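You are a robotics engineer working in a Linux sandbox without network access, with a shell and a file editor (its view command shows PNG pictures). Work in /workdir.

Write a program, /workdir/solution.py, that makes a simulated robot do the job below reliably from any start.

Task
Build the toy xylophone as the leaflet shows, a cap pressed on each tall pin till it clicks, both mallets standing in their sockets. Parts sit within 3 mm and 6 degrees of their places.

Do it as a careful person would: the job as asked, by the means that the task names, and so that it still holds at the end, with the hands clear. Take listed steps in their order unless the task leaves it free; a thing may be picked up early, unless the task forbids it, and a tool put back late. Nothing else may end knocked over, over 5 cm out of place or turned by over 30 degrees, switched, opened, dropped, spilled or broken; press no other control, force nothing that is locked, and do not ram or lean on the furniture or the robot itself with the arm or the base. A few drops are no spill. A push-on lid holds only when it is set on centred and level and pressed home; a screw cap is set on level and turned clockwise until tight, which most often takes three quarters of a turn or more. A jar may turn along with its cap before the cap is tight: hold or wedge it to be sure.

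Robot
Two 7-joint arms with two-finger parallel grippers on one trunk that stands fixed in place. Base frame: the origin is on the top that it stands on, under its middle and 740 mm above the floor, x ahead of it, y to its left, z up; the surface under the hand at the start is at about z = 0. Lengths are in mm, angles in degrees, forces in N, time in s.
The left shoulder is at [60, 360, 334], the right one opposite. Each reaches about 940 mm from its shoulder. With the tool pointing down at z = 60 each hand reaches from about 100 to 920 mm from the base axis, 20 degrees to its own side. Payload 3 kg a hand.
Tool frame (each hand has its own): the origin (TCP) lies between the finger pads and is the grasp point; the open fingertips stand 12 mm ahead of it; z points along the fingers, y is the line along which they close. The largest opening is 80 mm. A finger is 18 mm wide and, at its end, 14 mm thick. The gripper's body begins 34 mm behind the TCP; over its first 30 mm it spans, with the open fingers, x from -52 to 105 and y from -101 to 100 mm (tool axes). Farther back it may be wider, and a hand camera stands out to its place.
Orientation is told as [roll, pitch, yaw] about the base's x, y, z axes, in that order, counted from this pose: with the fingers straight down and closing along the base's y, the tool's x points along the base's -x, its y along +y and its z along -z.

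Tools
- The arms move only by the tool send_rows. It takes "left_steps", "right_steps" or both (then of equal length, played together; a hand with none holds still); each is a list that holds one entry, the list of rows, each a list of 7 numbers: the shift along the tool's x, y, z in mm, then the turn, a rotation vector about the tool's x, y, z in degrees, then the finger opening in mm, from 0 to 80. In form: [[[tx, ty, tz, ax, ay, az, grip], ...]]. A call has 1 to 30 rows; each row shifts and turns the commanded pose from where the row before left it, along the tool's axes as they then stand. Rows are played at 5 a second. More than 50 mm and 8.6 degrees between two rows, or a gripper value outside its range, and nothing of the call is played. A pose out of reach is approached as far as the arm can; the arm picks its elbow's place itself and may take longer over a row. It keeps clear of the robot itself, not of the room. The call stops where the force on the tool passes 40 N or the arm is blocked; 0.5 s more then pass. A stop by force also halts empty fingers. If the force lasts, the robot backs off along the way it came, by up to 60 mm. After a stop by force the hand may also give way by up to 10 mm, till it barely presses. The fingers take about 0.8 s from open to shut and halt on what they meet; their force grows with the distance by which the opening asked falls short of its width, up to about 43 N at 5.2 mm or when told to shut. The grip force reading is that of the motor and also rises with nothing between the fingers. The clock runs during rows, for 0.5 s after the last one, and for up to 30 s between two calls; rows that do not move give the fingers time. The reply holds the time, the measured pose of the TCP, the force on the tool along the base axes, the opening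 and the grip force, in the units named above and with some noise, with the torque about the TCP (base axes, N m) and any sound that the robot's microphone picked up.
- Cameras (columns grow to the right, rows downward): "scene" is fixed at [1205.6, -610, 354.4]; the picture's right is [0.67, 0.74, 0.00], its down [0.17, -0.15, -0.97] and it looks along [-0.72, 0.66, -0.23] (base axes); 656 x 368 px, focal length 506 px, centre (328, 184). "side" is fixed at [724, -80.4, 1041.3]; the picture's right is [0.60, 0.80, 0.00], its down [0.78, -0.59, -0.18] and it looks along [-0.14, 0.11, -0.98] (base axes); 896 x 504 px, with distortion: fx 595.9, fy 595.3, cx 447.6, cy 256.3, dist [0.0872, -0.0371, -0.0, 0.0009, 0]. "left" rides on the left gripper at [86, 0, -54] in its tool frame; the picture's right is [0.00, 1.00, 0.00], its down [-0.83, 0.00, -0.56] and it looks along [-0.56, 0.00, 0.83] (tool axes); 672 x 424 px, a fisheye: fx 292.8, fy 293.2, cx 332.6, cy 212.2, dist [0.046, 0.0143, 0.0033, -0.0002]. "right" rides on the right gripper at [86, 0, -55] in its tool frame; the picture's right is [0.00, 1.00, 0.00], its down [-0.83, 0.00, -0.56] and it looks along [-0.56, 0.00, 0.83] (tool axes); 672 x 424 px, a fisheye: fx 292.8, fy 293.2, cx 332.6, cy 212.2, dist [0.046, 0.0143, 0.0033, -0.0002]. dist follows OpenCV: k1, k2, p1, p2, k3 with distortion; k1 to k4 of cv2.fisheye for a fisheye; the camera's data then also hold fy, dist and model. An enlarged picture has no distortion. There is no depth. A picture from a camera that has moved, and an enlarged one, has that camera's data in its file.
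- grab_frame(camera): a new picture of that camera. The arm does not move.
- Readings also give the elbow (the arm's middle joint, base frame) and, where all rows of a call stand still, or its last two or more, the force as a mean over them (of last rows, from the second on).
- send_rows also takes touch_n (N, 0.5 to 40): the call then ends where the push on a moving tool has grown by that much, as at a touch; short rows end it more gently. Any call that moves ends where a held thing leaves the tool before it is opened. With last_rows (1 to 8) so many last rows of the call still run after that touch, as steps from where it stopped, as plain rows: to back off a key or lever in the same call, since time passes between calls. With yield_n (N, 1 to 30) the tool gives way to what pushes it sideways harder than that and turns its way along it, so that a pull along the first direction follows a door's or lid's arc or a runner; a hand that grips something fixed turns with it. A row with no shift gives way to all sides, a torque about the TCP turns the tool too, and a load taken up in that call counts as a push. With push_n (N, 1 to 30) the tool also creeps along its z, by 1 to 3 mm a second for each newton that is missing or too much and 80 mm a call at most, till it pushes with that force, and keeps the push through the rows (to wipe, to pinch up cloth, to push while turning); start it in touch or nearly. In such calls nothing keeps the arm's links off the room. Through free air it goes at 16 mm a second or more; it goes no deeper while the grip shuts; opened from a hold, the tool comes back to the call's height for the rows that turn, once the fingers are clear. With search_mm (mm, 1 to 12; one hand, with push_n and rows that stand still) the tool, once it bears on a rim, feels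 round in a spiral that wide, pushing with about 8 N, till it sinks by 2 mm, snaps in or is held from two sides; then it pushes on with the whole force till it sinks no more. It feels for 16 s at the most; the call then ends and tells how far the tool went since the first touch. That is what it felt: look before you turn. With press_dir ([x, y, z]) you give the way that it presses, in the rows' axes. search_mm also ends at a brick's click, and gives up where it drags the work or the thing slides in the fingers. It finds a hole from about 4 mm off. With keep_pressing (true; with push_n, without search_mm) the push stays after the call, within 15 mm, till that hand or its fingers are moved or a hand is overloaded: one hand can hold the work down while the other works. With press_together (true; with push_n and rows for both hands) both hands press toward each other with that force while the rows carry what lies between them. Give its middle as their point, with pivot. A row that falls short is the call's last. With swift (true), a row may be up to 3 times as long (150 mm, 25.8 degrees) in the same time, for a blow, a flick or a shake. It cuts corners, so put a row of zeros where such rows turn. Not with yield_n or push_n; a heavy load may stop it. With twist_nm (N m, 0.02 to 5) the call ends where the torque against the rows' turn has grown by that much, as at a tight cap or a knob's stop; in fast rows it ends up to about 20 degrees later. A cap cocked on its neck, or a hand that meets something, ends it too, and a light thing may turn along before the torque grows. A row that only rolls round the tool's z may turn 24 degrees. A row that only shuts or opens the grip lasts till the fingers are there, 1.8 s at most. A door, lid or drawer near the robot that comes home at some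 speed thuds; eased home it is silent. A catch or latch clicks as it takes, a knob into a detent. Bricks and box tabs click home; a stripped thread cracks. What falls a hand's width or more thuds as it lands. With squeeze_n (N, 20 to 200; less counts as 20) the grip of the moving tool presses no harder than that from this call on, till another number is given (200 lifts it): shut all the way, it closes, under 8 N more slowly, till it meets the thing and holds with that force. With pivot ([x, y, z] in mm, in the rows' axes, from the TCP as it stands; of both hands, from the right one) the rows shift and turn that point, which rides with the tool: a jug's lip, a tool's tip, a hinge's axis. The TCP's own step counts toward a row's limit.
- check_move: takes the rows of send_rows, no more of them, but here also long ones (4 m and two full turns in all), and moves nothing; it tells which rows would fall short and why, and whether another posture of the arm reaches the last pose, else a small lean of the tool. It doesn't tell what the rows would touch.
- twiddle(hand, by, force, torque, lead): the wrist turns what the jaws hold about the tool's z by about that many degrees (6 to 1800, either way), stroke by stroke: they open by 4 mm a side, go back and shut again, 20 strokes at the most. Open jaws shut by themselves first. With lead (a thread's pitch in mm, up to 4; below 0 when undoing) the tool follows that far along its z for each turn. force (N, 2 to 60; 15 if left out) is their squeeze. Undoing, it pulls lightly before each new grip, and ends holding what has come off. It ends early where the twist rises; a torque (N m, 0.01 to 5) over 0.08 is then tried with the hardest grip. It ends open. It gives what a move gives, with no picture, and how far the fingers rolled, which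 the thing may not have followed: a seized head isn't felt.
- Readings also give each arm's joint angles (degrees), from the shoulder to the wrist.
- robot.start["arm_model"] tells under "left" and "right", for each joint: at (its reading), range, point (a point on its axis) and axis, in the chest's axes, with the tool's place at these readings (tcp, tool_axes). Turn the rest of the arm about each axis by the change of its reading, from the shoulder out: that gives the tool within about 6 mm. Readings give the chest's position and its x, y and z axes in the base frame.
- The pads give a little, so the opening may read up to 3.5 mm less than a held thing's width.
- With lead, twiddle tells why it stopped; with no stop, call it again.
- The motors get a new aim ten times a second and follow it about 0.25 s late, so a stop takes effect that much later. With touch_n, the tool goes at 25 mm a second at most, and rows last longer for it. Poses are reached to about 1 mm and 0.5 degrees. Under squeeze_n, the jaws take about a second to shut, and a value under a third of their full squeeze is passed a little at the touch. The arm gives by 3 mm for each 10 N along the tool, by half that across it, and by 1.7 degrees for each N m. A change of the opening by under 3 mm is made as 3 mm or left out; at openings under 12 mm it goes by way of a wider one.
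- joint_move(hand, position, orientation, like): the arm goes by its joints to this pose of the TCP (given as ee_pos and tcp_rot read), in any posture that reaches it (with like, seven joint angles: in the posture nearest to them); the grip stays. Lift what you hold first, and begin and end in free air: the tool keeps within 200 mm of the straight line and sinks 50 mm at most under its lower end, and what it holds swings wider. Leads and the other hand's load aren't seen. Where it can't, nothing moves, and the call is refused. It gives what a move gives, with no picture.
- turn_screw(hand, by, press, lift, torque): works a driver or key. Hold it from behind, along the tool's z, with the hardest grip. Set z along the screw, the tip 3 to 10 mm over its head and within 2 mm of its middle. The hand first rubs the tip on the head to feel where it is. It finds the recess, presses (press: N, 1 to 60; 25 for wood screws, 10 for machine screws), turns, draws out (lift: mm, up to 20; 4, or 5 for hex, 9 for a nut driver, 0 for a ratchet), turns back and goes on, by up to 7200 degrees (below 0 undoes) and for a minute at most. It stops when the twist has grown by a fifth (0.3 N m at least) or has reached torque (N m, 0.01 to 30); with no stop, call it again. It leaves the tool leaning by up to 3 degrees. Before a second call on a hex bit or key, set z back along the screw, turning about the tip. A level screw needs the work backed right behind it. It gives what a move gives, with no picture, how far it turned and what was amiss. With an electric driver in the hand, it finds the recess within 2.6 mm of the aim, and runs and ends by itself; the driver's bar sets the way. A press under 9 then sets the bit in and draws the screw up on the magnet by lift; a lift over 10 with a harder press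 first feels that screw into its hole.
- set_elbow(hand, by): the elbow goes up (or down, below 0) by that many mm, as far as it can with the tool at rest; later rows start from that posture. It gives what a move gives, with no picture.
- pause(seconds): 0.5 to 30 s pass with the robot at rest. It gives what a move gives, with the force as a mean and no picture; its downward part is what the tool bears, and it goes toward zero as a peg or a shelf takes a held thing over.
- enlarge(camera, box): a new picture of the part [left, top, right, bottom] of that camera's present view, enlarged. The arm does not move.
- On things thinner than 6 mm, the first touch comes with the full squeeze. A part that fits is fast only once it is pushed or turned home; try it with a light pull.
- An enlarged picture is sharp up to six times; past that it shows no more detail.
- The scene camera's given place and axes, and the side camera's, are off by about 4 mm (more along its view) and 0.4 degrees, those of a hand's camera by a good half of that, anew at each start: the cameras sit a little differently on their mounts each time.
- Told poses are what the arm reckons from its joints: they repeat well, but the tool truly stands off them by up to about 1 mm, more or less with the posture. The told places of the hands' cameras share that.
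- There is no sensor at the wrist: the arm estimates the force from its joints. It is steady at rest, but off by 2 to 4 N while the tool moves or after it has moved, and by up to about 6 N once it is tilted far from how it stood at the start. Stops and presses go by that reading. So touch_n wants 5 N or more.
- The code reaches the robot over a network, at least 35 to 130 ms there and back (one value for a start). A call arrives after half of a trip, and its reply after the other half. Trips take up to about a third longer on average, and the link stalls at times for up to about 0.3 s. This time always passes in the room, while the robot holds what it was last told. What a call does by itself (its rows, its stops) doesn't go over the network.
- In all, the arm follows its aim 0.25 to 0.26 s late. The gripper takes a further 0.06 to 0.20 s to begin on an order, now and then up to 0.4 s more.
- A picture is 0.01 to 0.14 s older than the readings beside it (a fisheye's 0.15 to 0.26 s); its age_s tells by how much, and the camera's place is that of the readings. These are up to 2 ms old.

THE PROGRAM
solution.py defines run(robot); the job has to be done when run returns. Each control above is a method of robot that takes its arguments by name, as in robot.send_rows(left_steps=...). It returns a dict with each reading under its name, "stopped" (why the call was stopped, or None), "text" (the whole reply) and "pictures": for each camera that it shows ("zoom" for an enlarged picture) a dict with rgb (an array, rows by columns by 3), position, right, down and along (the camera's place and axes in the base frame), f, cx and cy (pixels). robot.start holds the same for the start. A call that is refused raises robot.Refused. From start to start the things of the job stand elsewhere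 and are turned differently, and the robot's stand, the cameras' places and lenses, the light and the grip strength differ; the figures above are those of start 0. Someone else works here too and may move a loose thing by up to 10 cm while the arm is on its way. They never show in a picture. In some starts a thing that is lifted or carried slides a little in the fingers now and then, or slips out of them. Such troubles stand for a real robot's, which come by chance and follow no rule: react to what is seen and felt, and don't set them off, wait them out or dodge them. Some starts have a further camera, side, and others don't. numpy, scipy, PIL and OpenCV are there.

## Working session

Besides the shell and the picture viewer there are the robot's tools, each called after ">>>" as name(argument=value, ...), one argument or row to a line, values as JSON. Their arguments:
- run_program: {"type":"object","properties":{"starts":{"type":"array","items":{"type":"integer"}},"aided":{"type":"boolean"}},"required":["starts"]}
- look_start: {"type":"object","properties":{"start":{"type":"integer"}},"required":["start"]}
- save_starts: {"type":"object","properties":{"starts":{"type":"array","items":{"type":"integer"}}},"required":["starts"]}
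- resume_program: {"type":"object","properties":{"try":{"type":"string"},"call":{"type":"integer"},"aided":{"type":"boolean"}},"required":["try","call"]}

Start 0 reads:
t: 0.0
left_ee_pos: [523.6, 237.1, 349.9]
left_tcp_rot: [0.0, 0.0, 0.0]
left_force: [0.0, 0.0, 0.0]
left_ft_torque: [0.0, 0.01, -0.01]
left_grip_width: 79.9
left_grasp_force: 0.0
left_joint angles: [7.7, -12.5, 6.8, 129.8, 1.7, 62.6, 13.5]
left_elbow: [70.0, 349.1, 660.1]
right_ee_pos: [536.7, -200.5, 276.7]
right_tcp_rot: [0.0, 0.0, 0.0]
right_force: [0.2, 0.3, -0.1]
right_ft_torque: [-0.05, 0.04, 0.01]
right_grip_width: 79.9
right_grasp_force: 0.1
right_joint angles: [12.9, -3.8, 5.5, 131.8, 0.5, 52.1, 18.2]
right_elbow: [117.0, -339.1, 655.1]
chest position: [-0.0, -0.1, 334.0]
chest axes: [[1.0, 0.0, 0.0], [0.0, 1.0, 0.0], [0.0, 0.0, 1.0]]
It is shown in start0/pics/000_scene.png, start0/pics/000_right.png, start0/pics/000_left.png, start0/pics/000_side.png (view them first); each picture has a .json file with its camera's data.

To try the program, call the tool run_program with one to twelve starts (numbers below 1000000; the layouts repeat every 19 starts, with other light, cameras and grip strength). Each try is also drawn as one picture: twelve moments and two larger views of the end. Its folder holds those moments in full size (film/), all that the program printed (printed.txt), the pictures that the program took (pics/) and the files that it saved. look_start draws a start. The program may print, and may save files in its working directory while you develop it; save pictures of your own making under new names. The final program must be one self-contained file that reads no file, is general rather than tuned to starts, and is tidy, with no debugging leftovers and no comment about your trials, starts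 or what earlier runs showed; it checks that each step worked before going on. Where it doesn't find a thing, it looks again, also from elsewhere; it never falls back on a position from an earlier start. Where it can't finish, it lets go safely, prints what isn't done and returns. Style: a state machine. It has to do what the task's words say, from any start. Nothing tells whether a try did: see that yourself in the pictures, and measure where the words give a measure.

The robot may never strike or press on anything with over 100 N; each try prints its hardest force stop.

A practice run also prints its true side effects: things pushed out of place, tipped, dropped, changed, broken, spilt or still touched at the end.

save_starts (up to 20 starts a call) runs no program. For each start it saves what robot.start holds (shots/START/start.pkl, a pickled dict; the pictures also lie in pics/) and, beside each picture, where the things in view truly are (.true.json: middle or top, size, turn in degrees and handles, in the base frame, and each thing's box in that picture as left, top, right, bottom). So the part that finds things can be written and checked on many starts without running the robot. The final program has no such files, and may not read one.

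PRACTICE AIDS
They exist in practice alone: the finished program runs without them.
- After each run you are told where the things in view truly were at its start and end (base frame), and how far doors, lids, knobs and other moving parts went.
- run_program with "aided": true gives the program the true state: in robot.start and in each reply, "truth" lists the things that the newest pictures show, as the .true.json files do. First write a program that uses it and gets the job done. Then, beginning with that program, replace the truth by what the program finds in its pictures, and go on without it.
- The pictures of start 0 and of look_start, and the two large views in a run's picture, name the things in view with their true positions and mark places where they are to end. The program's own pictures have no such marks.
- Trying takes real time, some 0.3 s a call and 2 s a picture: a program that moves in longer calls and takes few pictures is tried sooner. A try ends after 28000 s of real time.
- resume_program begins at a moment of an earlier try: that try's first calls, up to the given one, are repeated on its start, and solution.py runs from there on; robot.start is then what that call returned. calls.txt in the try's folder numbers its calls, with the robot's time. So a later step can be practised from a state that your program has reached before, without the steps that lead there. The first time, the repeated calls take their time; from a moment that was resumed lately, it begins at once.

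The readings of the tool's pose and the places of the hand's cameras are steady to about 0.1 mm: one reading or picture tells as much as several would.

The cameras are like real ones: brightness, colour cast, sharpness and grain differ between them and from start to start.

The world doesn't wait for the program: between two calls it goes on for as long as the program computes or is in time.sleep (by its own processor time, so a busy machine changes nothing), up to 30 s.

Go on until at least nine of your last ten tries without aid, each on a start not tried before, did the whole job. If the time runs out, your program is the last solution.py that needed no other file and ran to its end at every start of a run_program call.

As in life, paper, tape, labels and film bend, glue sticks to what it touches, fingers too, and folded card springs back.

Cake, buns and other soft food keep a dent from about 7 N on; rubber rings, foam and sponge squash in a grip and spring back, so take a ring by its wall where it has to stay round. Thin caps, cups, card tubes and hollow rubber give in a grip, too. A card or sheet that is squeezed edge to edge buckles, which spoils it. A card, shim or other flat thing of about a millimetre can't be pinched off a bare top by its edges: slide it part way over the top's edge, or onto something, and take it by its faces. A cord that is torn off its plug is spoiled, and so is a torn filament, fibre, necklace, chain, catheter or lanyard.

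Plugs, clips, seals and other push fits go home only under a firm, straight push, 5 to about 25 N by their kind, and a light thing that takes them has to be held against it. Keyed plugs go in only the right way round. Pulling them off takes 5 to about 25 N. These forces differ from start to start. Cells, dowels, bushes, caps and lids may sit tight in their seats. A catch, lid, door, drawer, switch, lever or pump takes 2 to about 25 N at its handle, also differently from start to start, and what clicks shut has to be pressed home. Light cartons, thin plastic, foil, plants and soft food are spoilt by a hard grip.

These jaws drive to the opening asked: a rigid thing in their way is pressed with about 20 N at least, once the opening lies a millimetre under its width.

```bash
cd /workdir; ls -laR . | head -50; cat start0/pics/*.json; nproc; free -g; python3 -c "import cv2, numpy, scipy; print(cv2.__version__, numpy.__version__, scipy.__version__)"; python3 --version
```

```text
.:
total 16
drwxr-xr-x  4 agent agent 4096 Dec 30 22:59 .
drwxr-xr-x 22 root  root  4096 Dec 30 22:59 ..
drwxr-xr-x  2 agent agent 4096 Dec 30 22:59 pics
drwxr-xr-x  3 agent agent 4096 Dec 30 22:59 start0

./pics:
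total 8
drwxr-xr-x 2 agent agent 4096 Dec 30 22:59 .
drwxr-xr-x 4 agent agent 4096 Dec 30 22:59 ..

./start0:
total 12
drwxr-xr-x 3 agent agent 4096 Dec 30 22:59 .
drwxr-xr-x 4 agent agent 4096 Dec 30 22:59 ..
drwxr-xr-x 2 agent agent 4096 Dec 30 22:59 pics

./start0/pics:
total 1804
drwxr-xr-x 2 agent agent   4096 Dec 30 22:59 .
drwxr-xr-x 3 agent agent   4096 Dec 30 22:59 ..
-rw-r--r-- 1 agent agent    265 Jan  1  1970 000_left.json
-rw-r--r-- 1 agent agent 428014 Jan  1  1970 000_left.png
-rw-r--r-- 1 agent agent    267 Jan  1  1970 000_right.json
-rw-r--r-- 1 agent agent 370097 Jan  1  1970 000_right.png
-rw-r--r-- 1 agent agent    196 Jan  1  1970 000_scene.json
-rw-r--r-- 1 agent agent 418391 Jan  1  1970 000_scene.png
-rw-r--r-- 1 agent agent    270 Jan  1  1970 000_side.json
-rw-r--r-- 1 agent agent 597972 Jan  1  1970 000_side.png
{"position": [437.5, 237.2, 404.1], "right": [-0.0015, 1.0, 0.0001], "down": [0.827, 0.0011, 0.5622], "along": [0.5622, 0.0009, -0.827], "f": 292.8, "cx": 332.6, "cy": 212.2, "fy": 293.2, "dist": [0.046, 0.0143, 0.0033, -0.0002], "model": "fisheye", "age_s": 0.188}{"position": [451.4, -200.3, 331.9], "right": [-0.001, 1.0, 0.0001], "down": [0.8276, 0.0008, 0.5615], "along": [0.5615, 0.0007, -0.8276], "f": 292.8, "cx": 332.6, "cy": 212.2, "fy": 293.2, "dist": [0.046, 0.0143, 0.0033, -0.0002], "model": "fisheye", "age_s": 0.215}{"position": [1205.6, -610.0, 354.4], "right": [0.6731, 0.7395, 0.0], "down": [0.1679, -0.1528, -0.9739], "along": [-0.7202, 0.6556, -0.2271], "f": 505.5, "cx": 328.0, "cy": 184.0, "age_s": 0.032}{"position": [724.0, -80.4, 1041.3], "right": [0.6035, 0.7974, 0.0], "down": [0.7842, -0.5935, -0.181], "along": [-0.1443, 0.1092, -0.9835], "f": 595.9, "cx": 447.6, "cy": 256.3, "fy": 595.3, "dist": [0.0872, -0.0371, -0.0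, 0.0009, 0], "model": "radial", "age_s": 0.017}2
               total        used        free      shared  buff/cache   available
Mem:               3           0           3           0           0           3
Swap:              0           0           0
4.12.0 2.3.5 1.16.1
Python 3.13.15
```

View /workdir/start0/pics/000_scene.png

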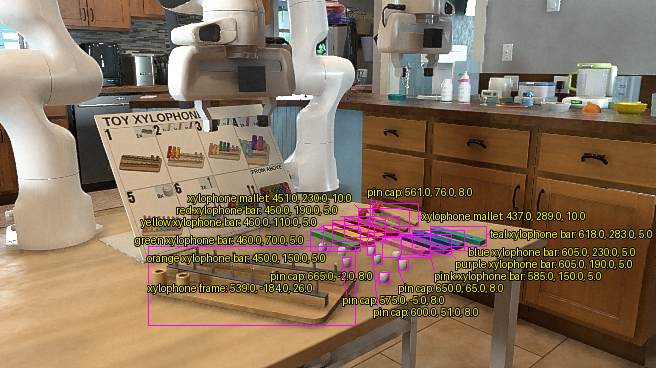

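View /workdir/start0/pics/000_side.png

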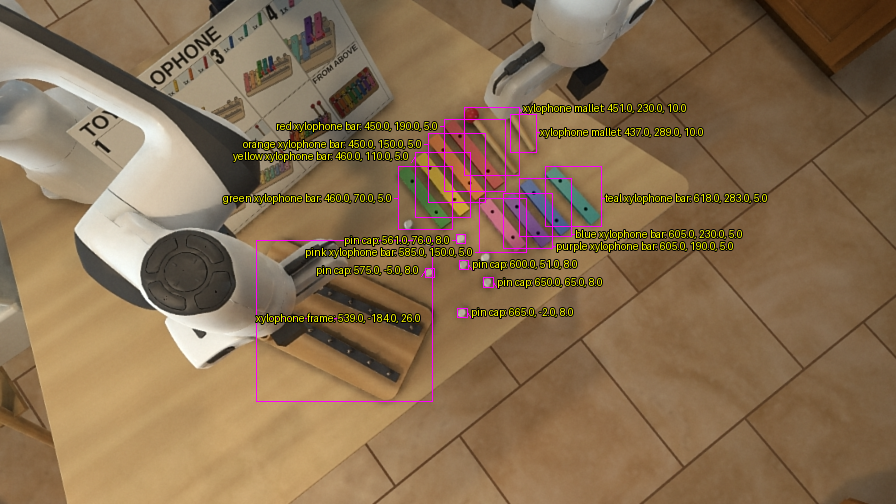

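View /workdir/start0/pics/000_left.png

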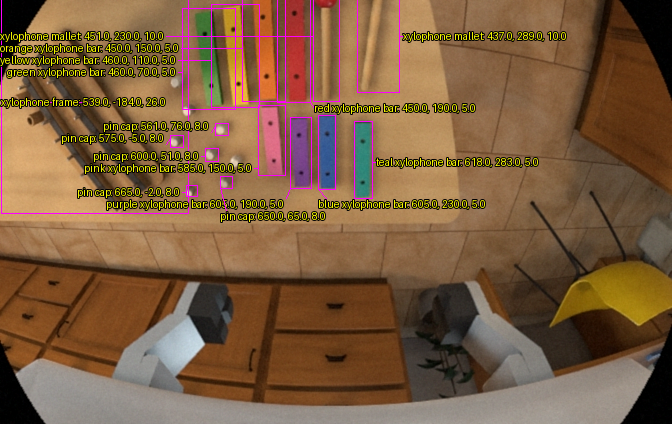

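View /workdir/start0/pics/000_right.png

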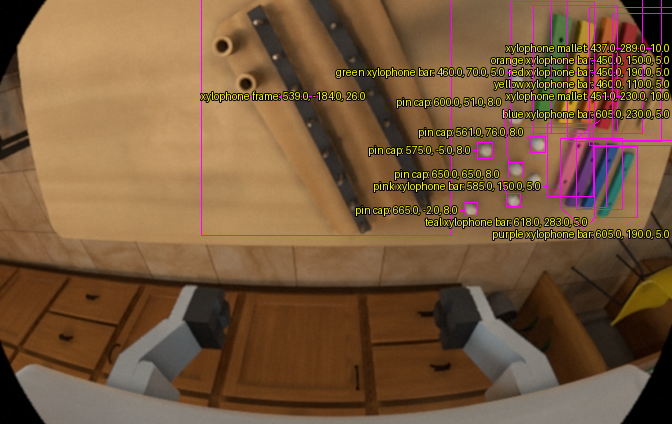

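>>> save_starts(
  starts=[0,1,2,3,4,5,6,7,8,9,10,11,12,13,14,15,16,17,18],
)

```text
shots/0: start.pkl, pics/000_scene.true.json, pics/000_right.true.json, pics/000_left.true.json, pics/000_side.true.json
shots/1: start.pkl, pics/000_scene.true.json, pics/000_right.true.json, pics/000_left.true.json, pics/000_side.true.json
shots/2: start.pkl, pics/000_scene.true.json, pics/000_right.true.json, pics/000_left.true.json, pics/000_side.true.json
shots/3: start.pkl, pics/000_scene.true.json, pics/000_right.true.json, pics/000_left.true.json, pics/000_side.true.json
shots/4: start.pkl, pics/000_scene.true.json, pics/000_right.true.json, pics/000_left.true.json, pics/000_side.true.json
shots/5: start.pkl, pics/000_scene.true.json, pics/000_right.true.json, pics/000_left.true.json, pics/000_side.true.json
shots/6: start.pkl, pics/000_scene.true.json, pics/000_right.true.json, pics/000_left.true.json, pics/000_side.true.json
shots/7: start.pkl, pics/000_scene.true.json, pics/000_right.true.json, pics/000_left.true.json, pics/000_side.true.json
shots/8: start.pkl, pics/000_scene.true.json, pics/000_right.true.json, pics/000_left.true.json, pics/000_side.true.json
shots/9: start.pkl, pics/000_scene.true.json, pics/000_right.true.json, pics/000_left.true.json, pics/000_side.true.json
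shots/10: start.pkl, pics/000_scene.true.json, pics/000_right.true.json, pics/000_left.true.json, pics/000_side.true.json
shots/11: start.pkl, pics/000_scene.true.json, pics/000_right.true.json, pics/000_left.true.json, pics/000_side.true.json
shots/12: start.pkl, pics/000_scene.true.json, pics/000_right.true.json, pics/000_left.true.json, pics/000_side.true.json
shots/13: start.pkl, pics/000_scene.true.json, pics/000_right.true.json, pics/000_left.true.json, pics/000_side.true.json
shots/14: start.pkl, pics/000_scene.true.json, pics/000_right.true.json, pics/000_left.true.json, pics/000_side.true.json
shots/15: start.pkl, pics/000_scene.true.json, pics/000_right.true.json, pics/000_left.true.json, pics/000_side.true.json
shots/16: start.pkl, pics/000_scene.true.json, pics/000_right.true.json, pics/000_left.true.json, pics/000_side.true.json
shots/17: start.pkl, pics/000_scene.true.json, pics/000_right.true.json, pics/000_left.true.json, pics/000_side.true.json
shots/18: start.pkl, pics/000_scene.true.json, pics/000_right.true.json, pics/000_left.true.json, pics/000_side.true.json
```

```bash
cd /workdir; ls shots/0 shots/0/pics; cat shots/0/pics/000_side.true.json; echo; python3 -c "
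import pickle
d=pickle.load(open('shots/0/start.pkl','rb'))
for k,v in d.items():
    if k=='pictures':
        for c,p in v.items(): print(c,{a:(b.shape if a=='rgb' else b) for a,b in p.items()})
    else: print(k,':',v)
"
```

```text
shots/0:
pics
start.pkl

shots/0/pics:
000_left.json
000_left.png
000_left.true.json
000_right.json
000_right.png
000_right.true.json
000_scene.json
000_scene.png
000_scene.true.json
000_side.json
000_side.png
000_side.true.json
{"time_s": 0.0, "things": [{"name": "xylophone frame", "centre": [539.0, -184.0, 26.0], "size": [310.0, 170.0, 51.0], "yaw": -153.0, "tilt": 0, "foot_top_z": [0.0, 51.0], "box": [256, 240, 432, 401]}, {"name": "red xylophone bar", "centre": [450.0, 190.0, 5.0], "size": [23.0, 150.0, 10.0], "yaw": -90.0, "tilt": 0, "foot_top_z": [0.0, 10.0], "box": [444, 119, 505, 191]}, {"name": "orange xylophone bar", "centre": [450.0, 150.0, 5.0], "size": [23.0, 142.0, 10.0], "yaw": -90.0, "tilt": 0, "foot_top_z": [0.0, 10.0], "box": [428, 133, 485, 202]}, {"name": "yellow xylophone bar", "centre": [460.0, 110.0, 5.0], "size": [23.0, 134.0, 10.0], "yaw": -90.0, "tilt": 0, "foot_top_z": [0.0, 10.0], "box": [415, 152, 470, 217]}, {"name": "green xylophone bar", "centre": [460.0, 70.0, 5.0], "size": [23.0, 130.0, 10.0], "yaw": -90.0, "tilt": 0, "foot_top_z": [0.0, 10.0], "box": [398, 166, 452, 229]}, {"name": "teal xylophone bar", "centre": [618.0, 283.0, 5.0], "size": [23.0, 123.0, 10.0], "yaw": -88.0, "tilt": 0, "foot_top_z": [0.0, 10.0], "box": [545, 166, 601, 226]}, {"name": "blue xylophone bar", "centre": [605.0, 230.0, 5.0], "size": [23.0, 116.0, 10.0], "yaw": -90.0, "tilt": 0, "foot_top_z": [0.0, 10.0], "box": [519, 178, 571, 236]}, {"name": "purple xylophone bar", "centre": [605.0, 190.0, 5.0], "size": [23.0, 109.0, 10.0],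 "yaw": -90.0, "tilt": 0, "foot_top_z": [0.0, 10.0], "box": [503, 193, 552, 248]}, {"name": "pink xylophone bar", "centre": [585.0, 150.0, 5.0], "size": [23.0, 106.0, 10.0], "yaw": -90.0, "tilt": 0, "foot_top_z": [0.0, 10.0], "box": [479, 198, 526, 252]}, {"name": "xylophone mallet", "centre": [451.0, 230.0, 10.0], "size": [28.0, 27.0, 148.0], "yaw": -90.0, "tilt": 87, "foot_top_z": [-8.0, 27.0], "box": [464, 107, 519, 175]}, {"name": "xylophone mallet", "centre": [437.0, 289.0, 10.0], "size": [28.0, 27.0, 148.0], "yaw": -96.0, "tilt": 87, "foot_top_z": [-8.0, 27.0], "box": [510, 114, 536, 152]}, {"name": "pin cap", "centre": [650.0, 65.0, 8.0], "size": [16.0, 16.0, 15.0], "yaw": -160.0, "tilt": 0, "foot_top_z": [0.0, 15.0], "box": [483, 277, 493, 287]}, {"name": "pin cap", "centre": [665.0, -2.0, 8.0], "size": [16.0, 16.0, 15.0], "yaw": -17.0, "tilt": 0, "foot_top_z": [0.0, 15.0], "box": [457, 308, 467, 317]}, {"name": "pin cap", "centre": [575.0, -5.0, 8.0], "size": [16.0, 16.0, 15.0], "yaw": -44.0, "tilt": 0, "foot_top_z": [0.0, 15.0], "box": [425, 268, 434, 277]}, {"name": "pin cap", "centre": [561.0, 76.0, 8.0], "size": [16.0, 16.0, 15.0], "yaw": -152.0, "tilt": 0, "foot_top_z": [0.0, 15.0], "box": [456, 234, 465, 243]}, {"name": "pin cap", "centre": [600.0, 51.0, 8.0], "size": [16.0, 16.0, 15.0], "yaw": 104.0, "tilt": 0, "foot_top_z": [0.0, 15.0], "box": [459, 260, 468, 269]}]}
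stopped : None
text : t: 0.0
left_ee_pos: [523.6, 237.1, 349.9]
left_tcp_rot: [0.0, 0.0, 0.0]
left_force: [0.0, 0.0, 0.0]
left_ft_torque: [0.0, 0.01, -0.01]
left_grip_width: 79.9
left_grasp_force: 0.0
left_joint angles: [7.7, -12.5, 6.8, 129.8, 1.7, 62.6, 13.5]
left_elbow: [70.0, 349.1, 660.1]
right_ee_pos: [536.7, -200.5, 276.7]
right_tcp_rot: [0.0, 0.0, 0.0]
right_force: [0.2, 0.3, -0.1]
right_ft_torque: [-0.05, 0.04, 0.01]
right_grip_width: 79.9
right_grasp_force: 0.1
right_joint angles: [12.9, -3.8, 5.5, 131.8, 0.5, 52.1, 18.2]
right_elbow: [117.0, -339.1, 655.1]
chest position: [-0.0, -0.1, 334.0]
chest axes: [[1.0, 0.0, 0.0], [0.0, 1.0, 0.0], [0.0, 0.0, 1.0]]
t : 0.0
left_ee_pos : [523.6, 237.1, 349.9]
left_tcp_rot : [0.0, 0.0, 0.0]
left_force : [0.0, 0.0, 0.0]
left_ft_torque : [0.0, 0.01, -0.01]
left_grip_width : 79.9
left_grasp_force : 0.0
left_joint angles : [7.7, -12.5, 6.8, 129.8, 1.7, 62.6, 13.5]
left_elbow : [70.0, 349.1, 660.1]
right_ee_pos : [536.7, -200.5, 276.7]
right_tcp_rot : [0.0, 0.0, 0.0]
right_force : [0.2, 0.3, -0.1]
right_ft_torque : [-0.05, 0.04, 0.01]
right_grip_width : 79.9
right_grasp_force : 0.1
right_joint angles : [12.9, -3.8, 5.5, 131.8, 0.5, 52.1, 18.2]
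right_elbow : [117.0, -339.1, 655.1]
chest position : [-0.0, -0.1, 334.0]
chest axes : [[1.0, 0.0, 0.0], [0.0, 1.0, 0.0], [0.0, 0.0, 1.0]]
scene {'position': array([1205.6, -610. ,  354.4]), 'right': array([0.6731, 0.7395, 0.    ]), 'down': array([ 0.1679, -0.1528, -0.9739]), 'along': array([-0.7202,  0.6556, -0.2271]), 'f': 505.5, 'cx': 328.0, 'cy': 184.0, 'age_s': 0.032, 'rgb': (368, 656, 3)}
right {'position': array([ 451.4, -200.3,  331.9]), 'right': array([-1.e-03,  1.e+00,  1.e-04]), 'down': array([8.276e-01, 8.000e-04, 5.615e-01]), 'along': array([ 5.615e-01,  7.000e-04, -8.276e-01]), 'f': 292.8, 'cx': 332.6, 'cy': 212.2, 'fy': 293.2, 'dist': array([ 0.046 ,  0.0143,  0.0033, -0.0002]), 'model': 'fisheye', 'age_s': 0.215, 'rgb': (424, 672, 3)}
left {'position': array([437.5, 237.2, 404.1]), 'right': array([-1.5e-03,  1.0e+00,  1.0e-04]), 'down': array([0.827 , 0.0011, 0.5622]), 'along': array([ 0.5622,  0.0009, -0.827 ]), 'f': 292.8, 'cx': 332.6, 'cy': 212.2, 'fy': 293.2, 'dist': array([ 0.046 ,  0.0143,  0.0033, -0.0002]), 'model': 'fisheye', 'age_s': 0.188, 'rgb': (424, 672, 3)}
side {'position': array([ 724. ,  -80.4, 1041.3]), 'right': array([0.6035, 0.7974, 0.    ]), 'down': array([ 0.7842, -0.5935, -0.181 ]), 'along': array([-0.1443,  0.1092, -0.9835]), 'f': 595.9, 'cx': 447.6, 'cy': 256.3, 'fy': 595.3, 'dist': array([ 0.0872, -0.0371, -0.    ,  0.0009,  0.    ]), 'model': 'radial', 'age_s': 0.017, 'rgb': (504, 896, 3)}
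arm_model : {'left': {'at': [7.7, -12.52, 6.77, 129.83, 1.66, 62.59, 13.54], 'range': [[-164.0, 164.0], [-99.0, 99.0], [-164.0, 164.0], [6.0, 174.0], [-164.0, 164.0], [-33.0, 179.0], [-209.0, 119.0]], 'point': [[60.0, 360.0, 0.0], [60.0, 360.0, 0.0], [-7.9, 369.2, 308.5], [70.1, 348.8, 326.3], [437.9, 257.7, 222.9], [437.9, 257.7, 222.9], [523.5, 237.1, 115.9]], 'axis': [[0.0, 0.0, -1.0], [0.1339, 0.991, 0.0], [0.2149, -0.029, -0.9762], [0.2471, 0.9687, 0.0256], [-0.8632, 0.208, 0.4599], [0.2342, 0.9722, -0.0002], [-0.0004, 0.0002, 1.0]], 'slides': [False, False, False, False, False, False, False], 'tcp': [523.5, 237.1, 15.9], 'tool_axes': [[-1.0, 0.0001, -0.0004], [0.0001, 1.0, -0.0002], [0.0004, -0.0002, -1.0]]}, 'right': {'at': [12.92, -3.84, 5.54, 131.78, 0.49, 52.09, 18.18], 'range': [[-164.0, 164.0], [-99.0, 99.0], [-164.0, 164.0], [6.0, 174.0], [-164.0, 164.0], [-33.0, 179.0], [-209.0, 119.0]], 'point': [[60.0, -360.0, 0.0], [60.0, -360.0, 0.0], [39.4, -364.7, 315.3], [117.4, -338.6, 320.8], [453.1, -227.8, 149.7], [453.1, -227.8, 149.7], [536.7, -200.4, 42.6]], 'axis': [[0.0, 0.0, 1.0], [-0.2237, 0.9747, 0.0], [-0.0653, -0.015, 0.9978], [-0.3165, 0.9486, -0.0065], [0.7492, 0.2458, -0.6151], [-0.3115, 0.9503, 0.0003], [-0.0008, 0.0001, -1.0]], 'slides': [False, False, False, False, False, False, False], 'tcp': [536.6, -200.4, -57.4], 'tool_axes': [[-1.0, 0.0005, 0.0008], [0.0005, 1.0, 0.0001], [-0.0008, 0.0001, -1.0]]}}
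```

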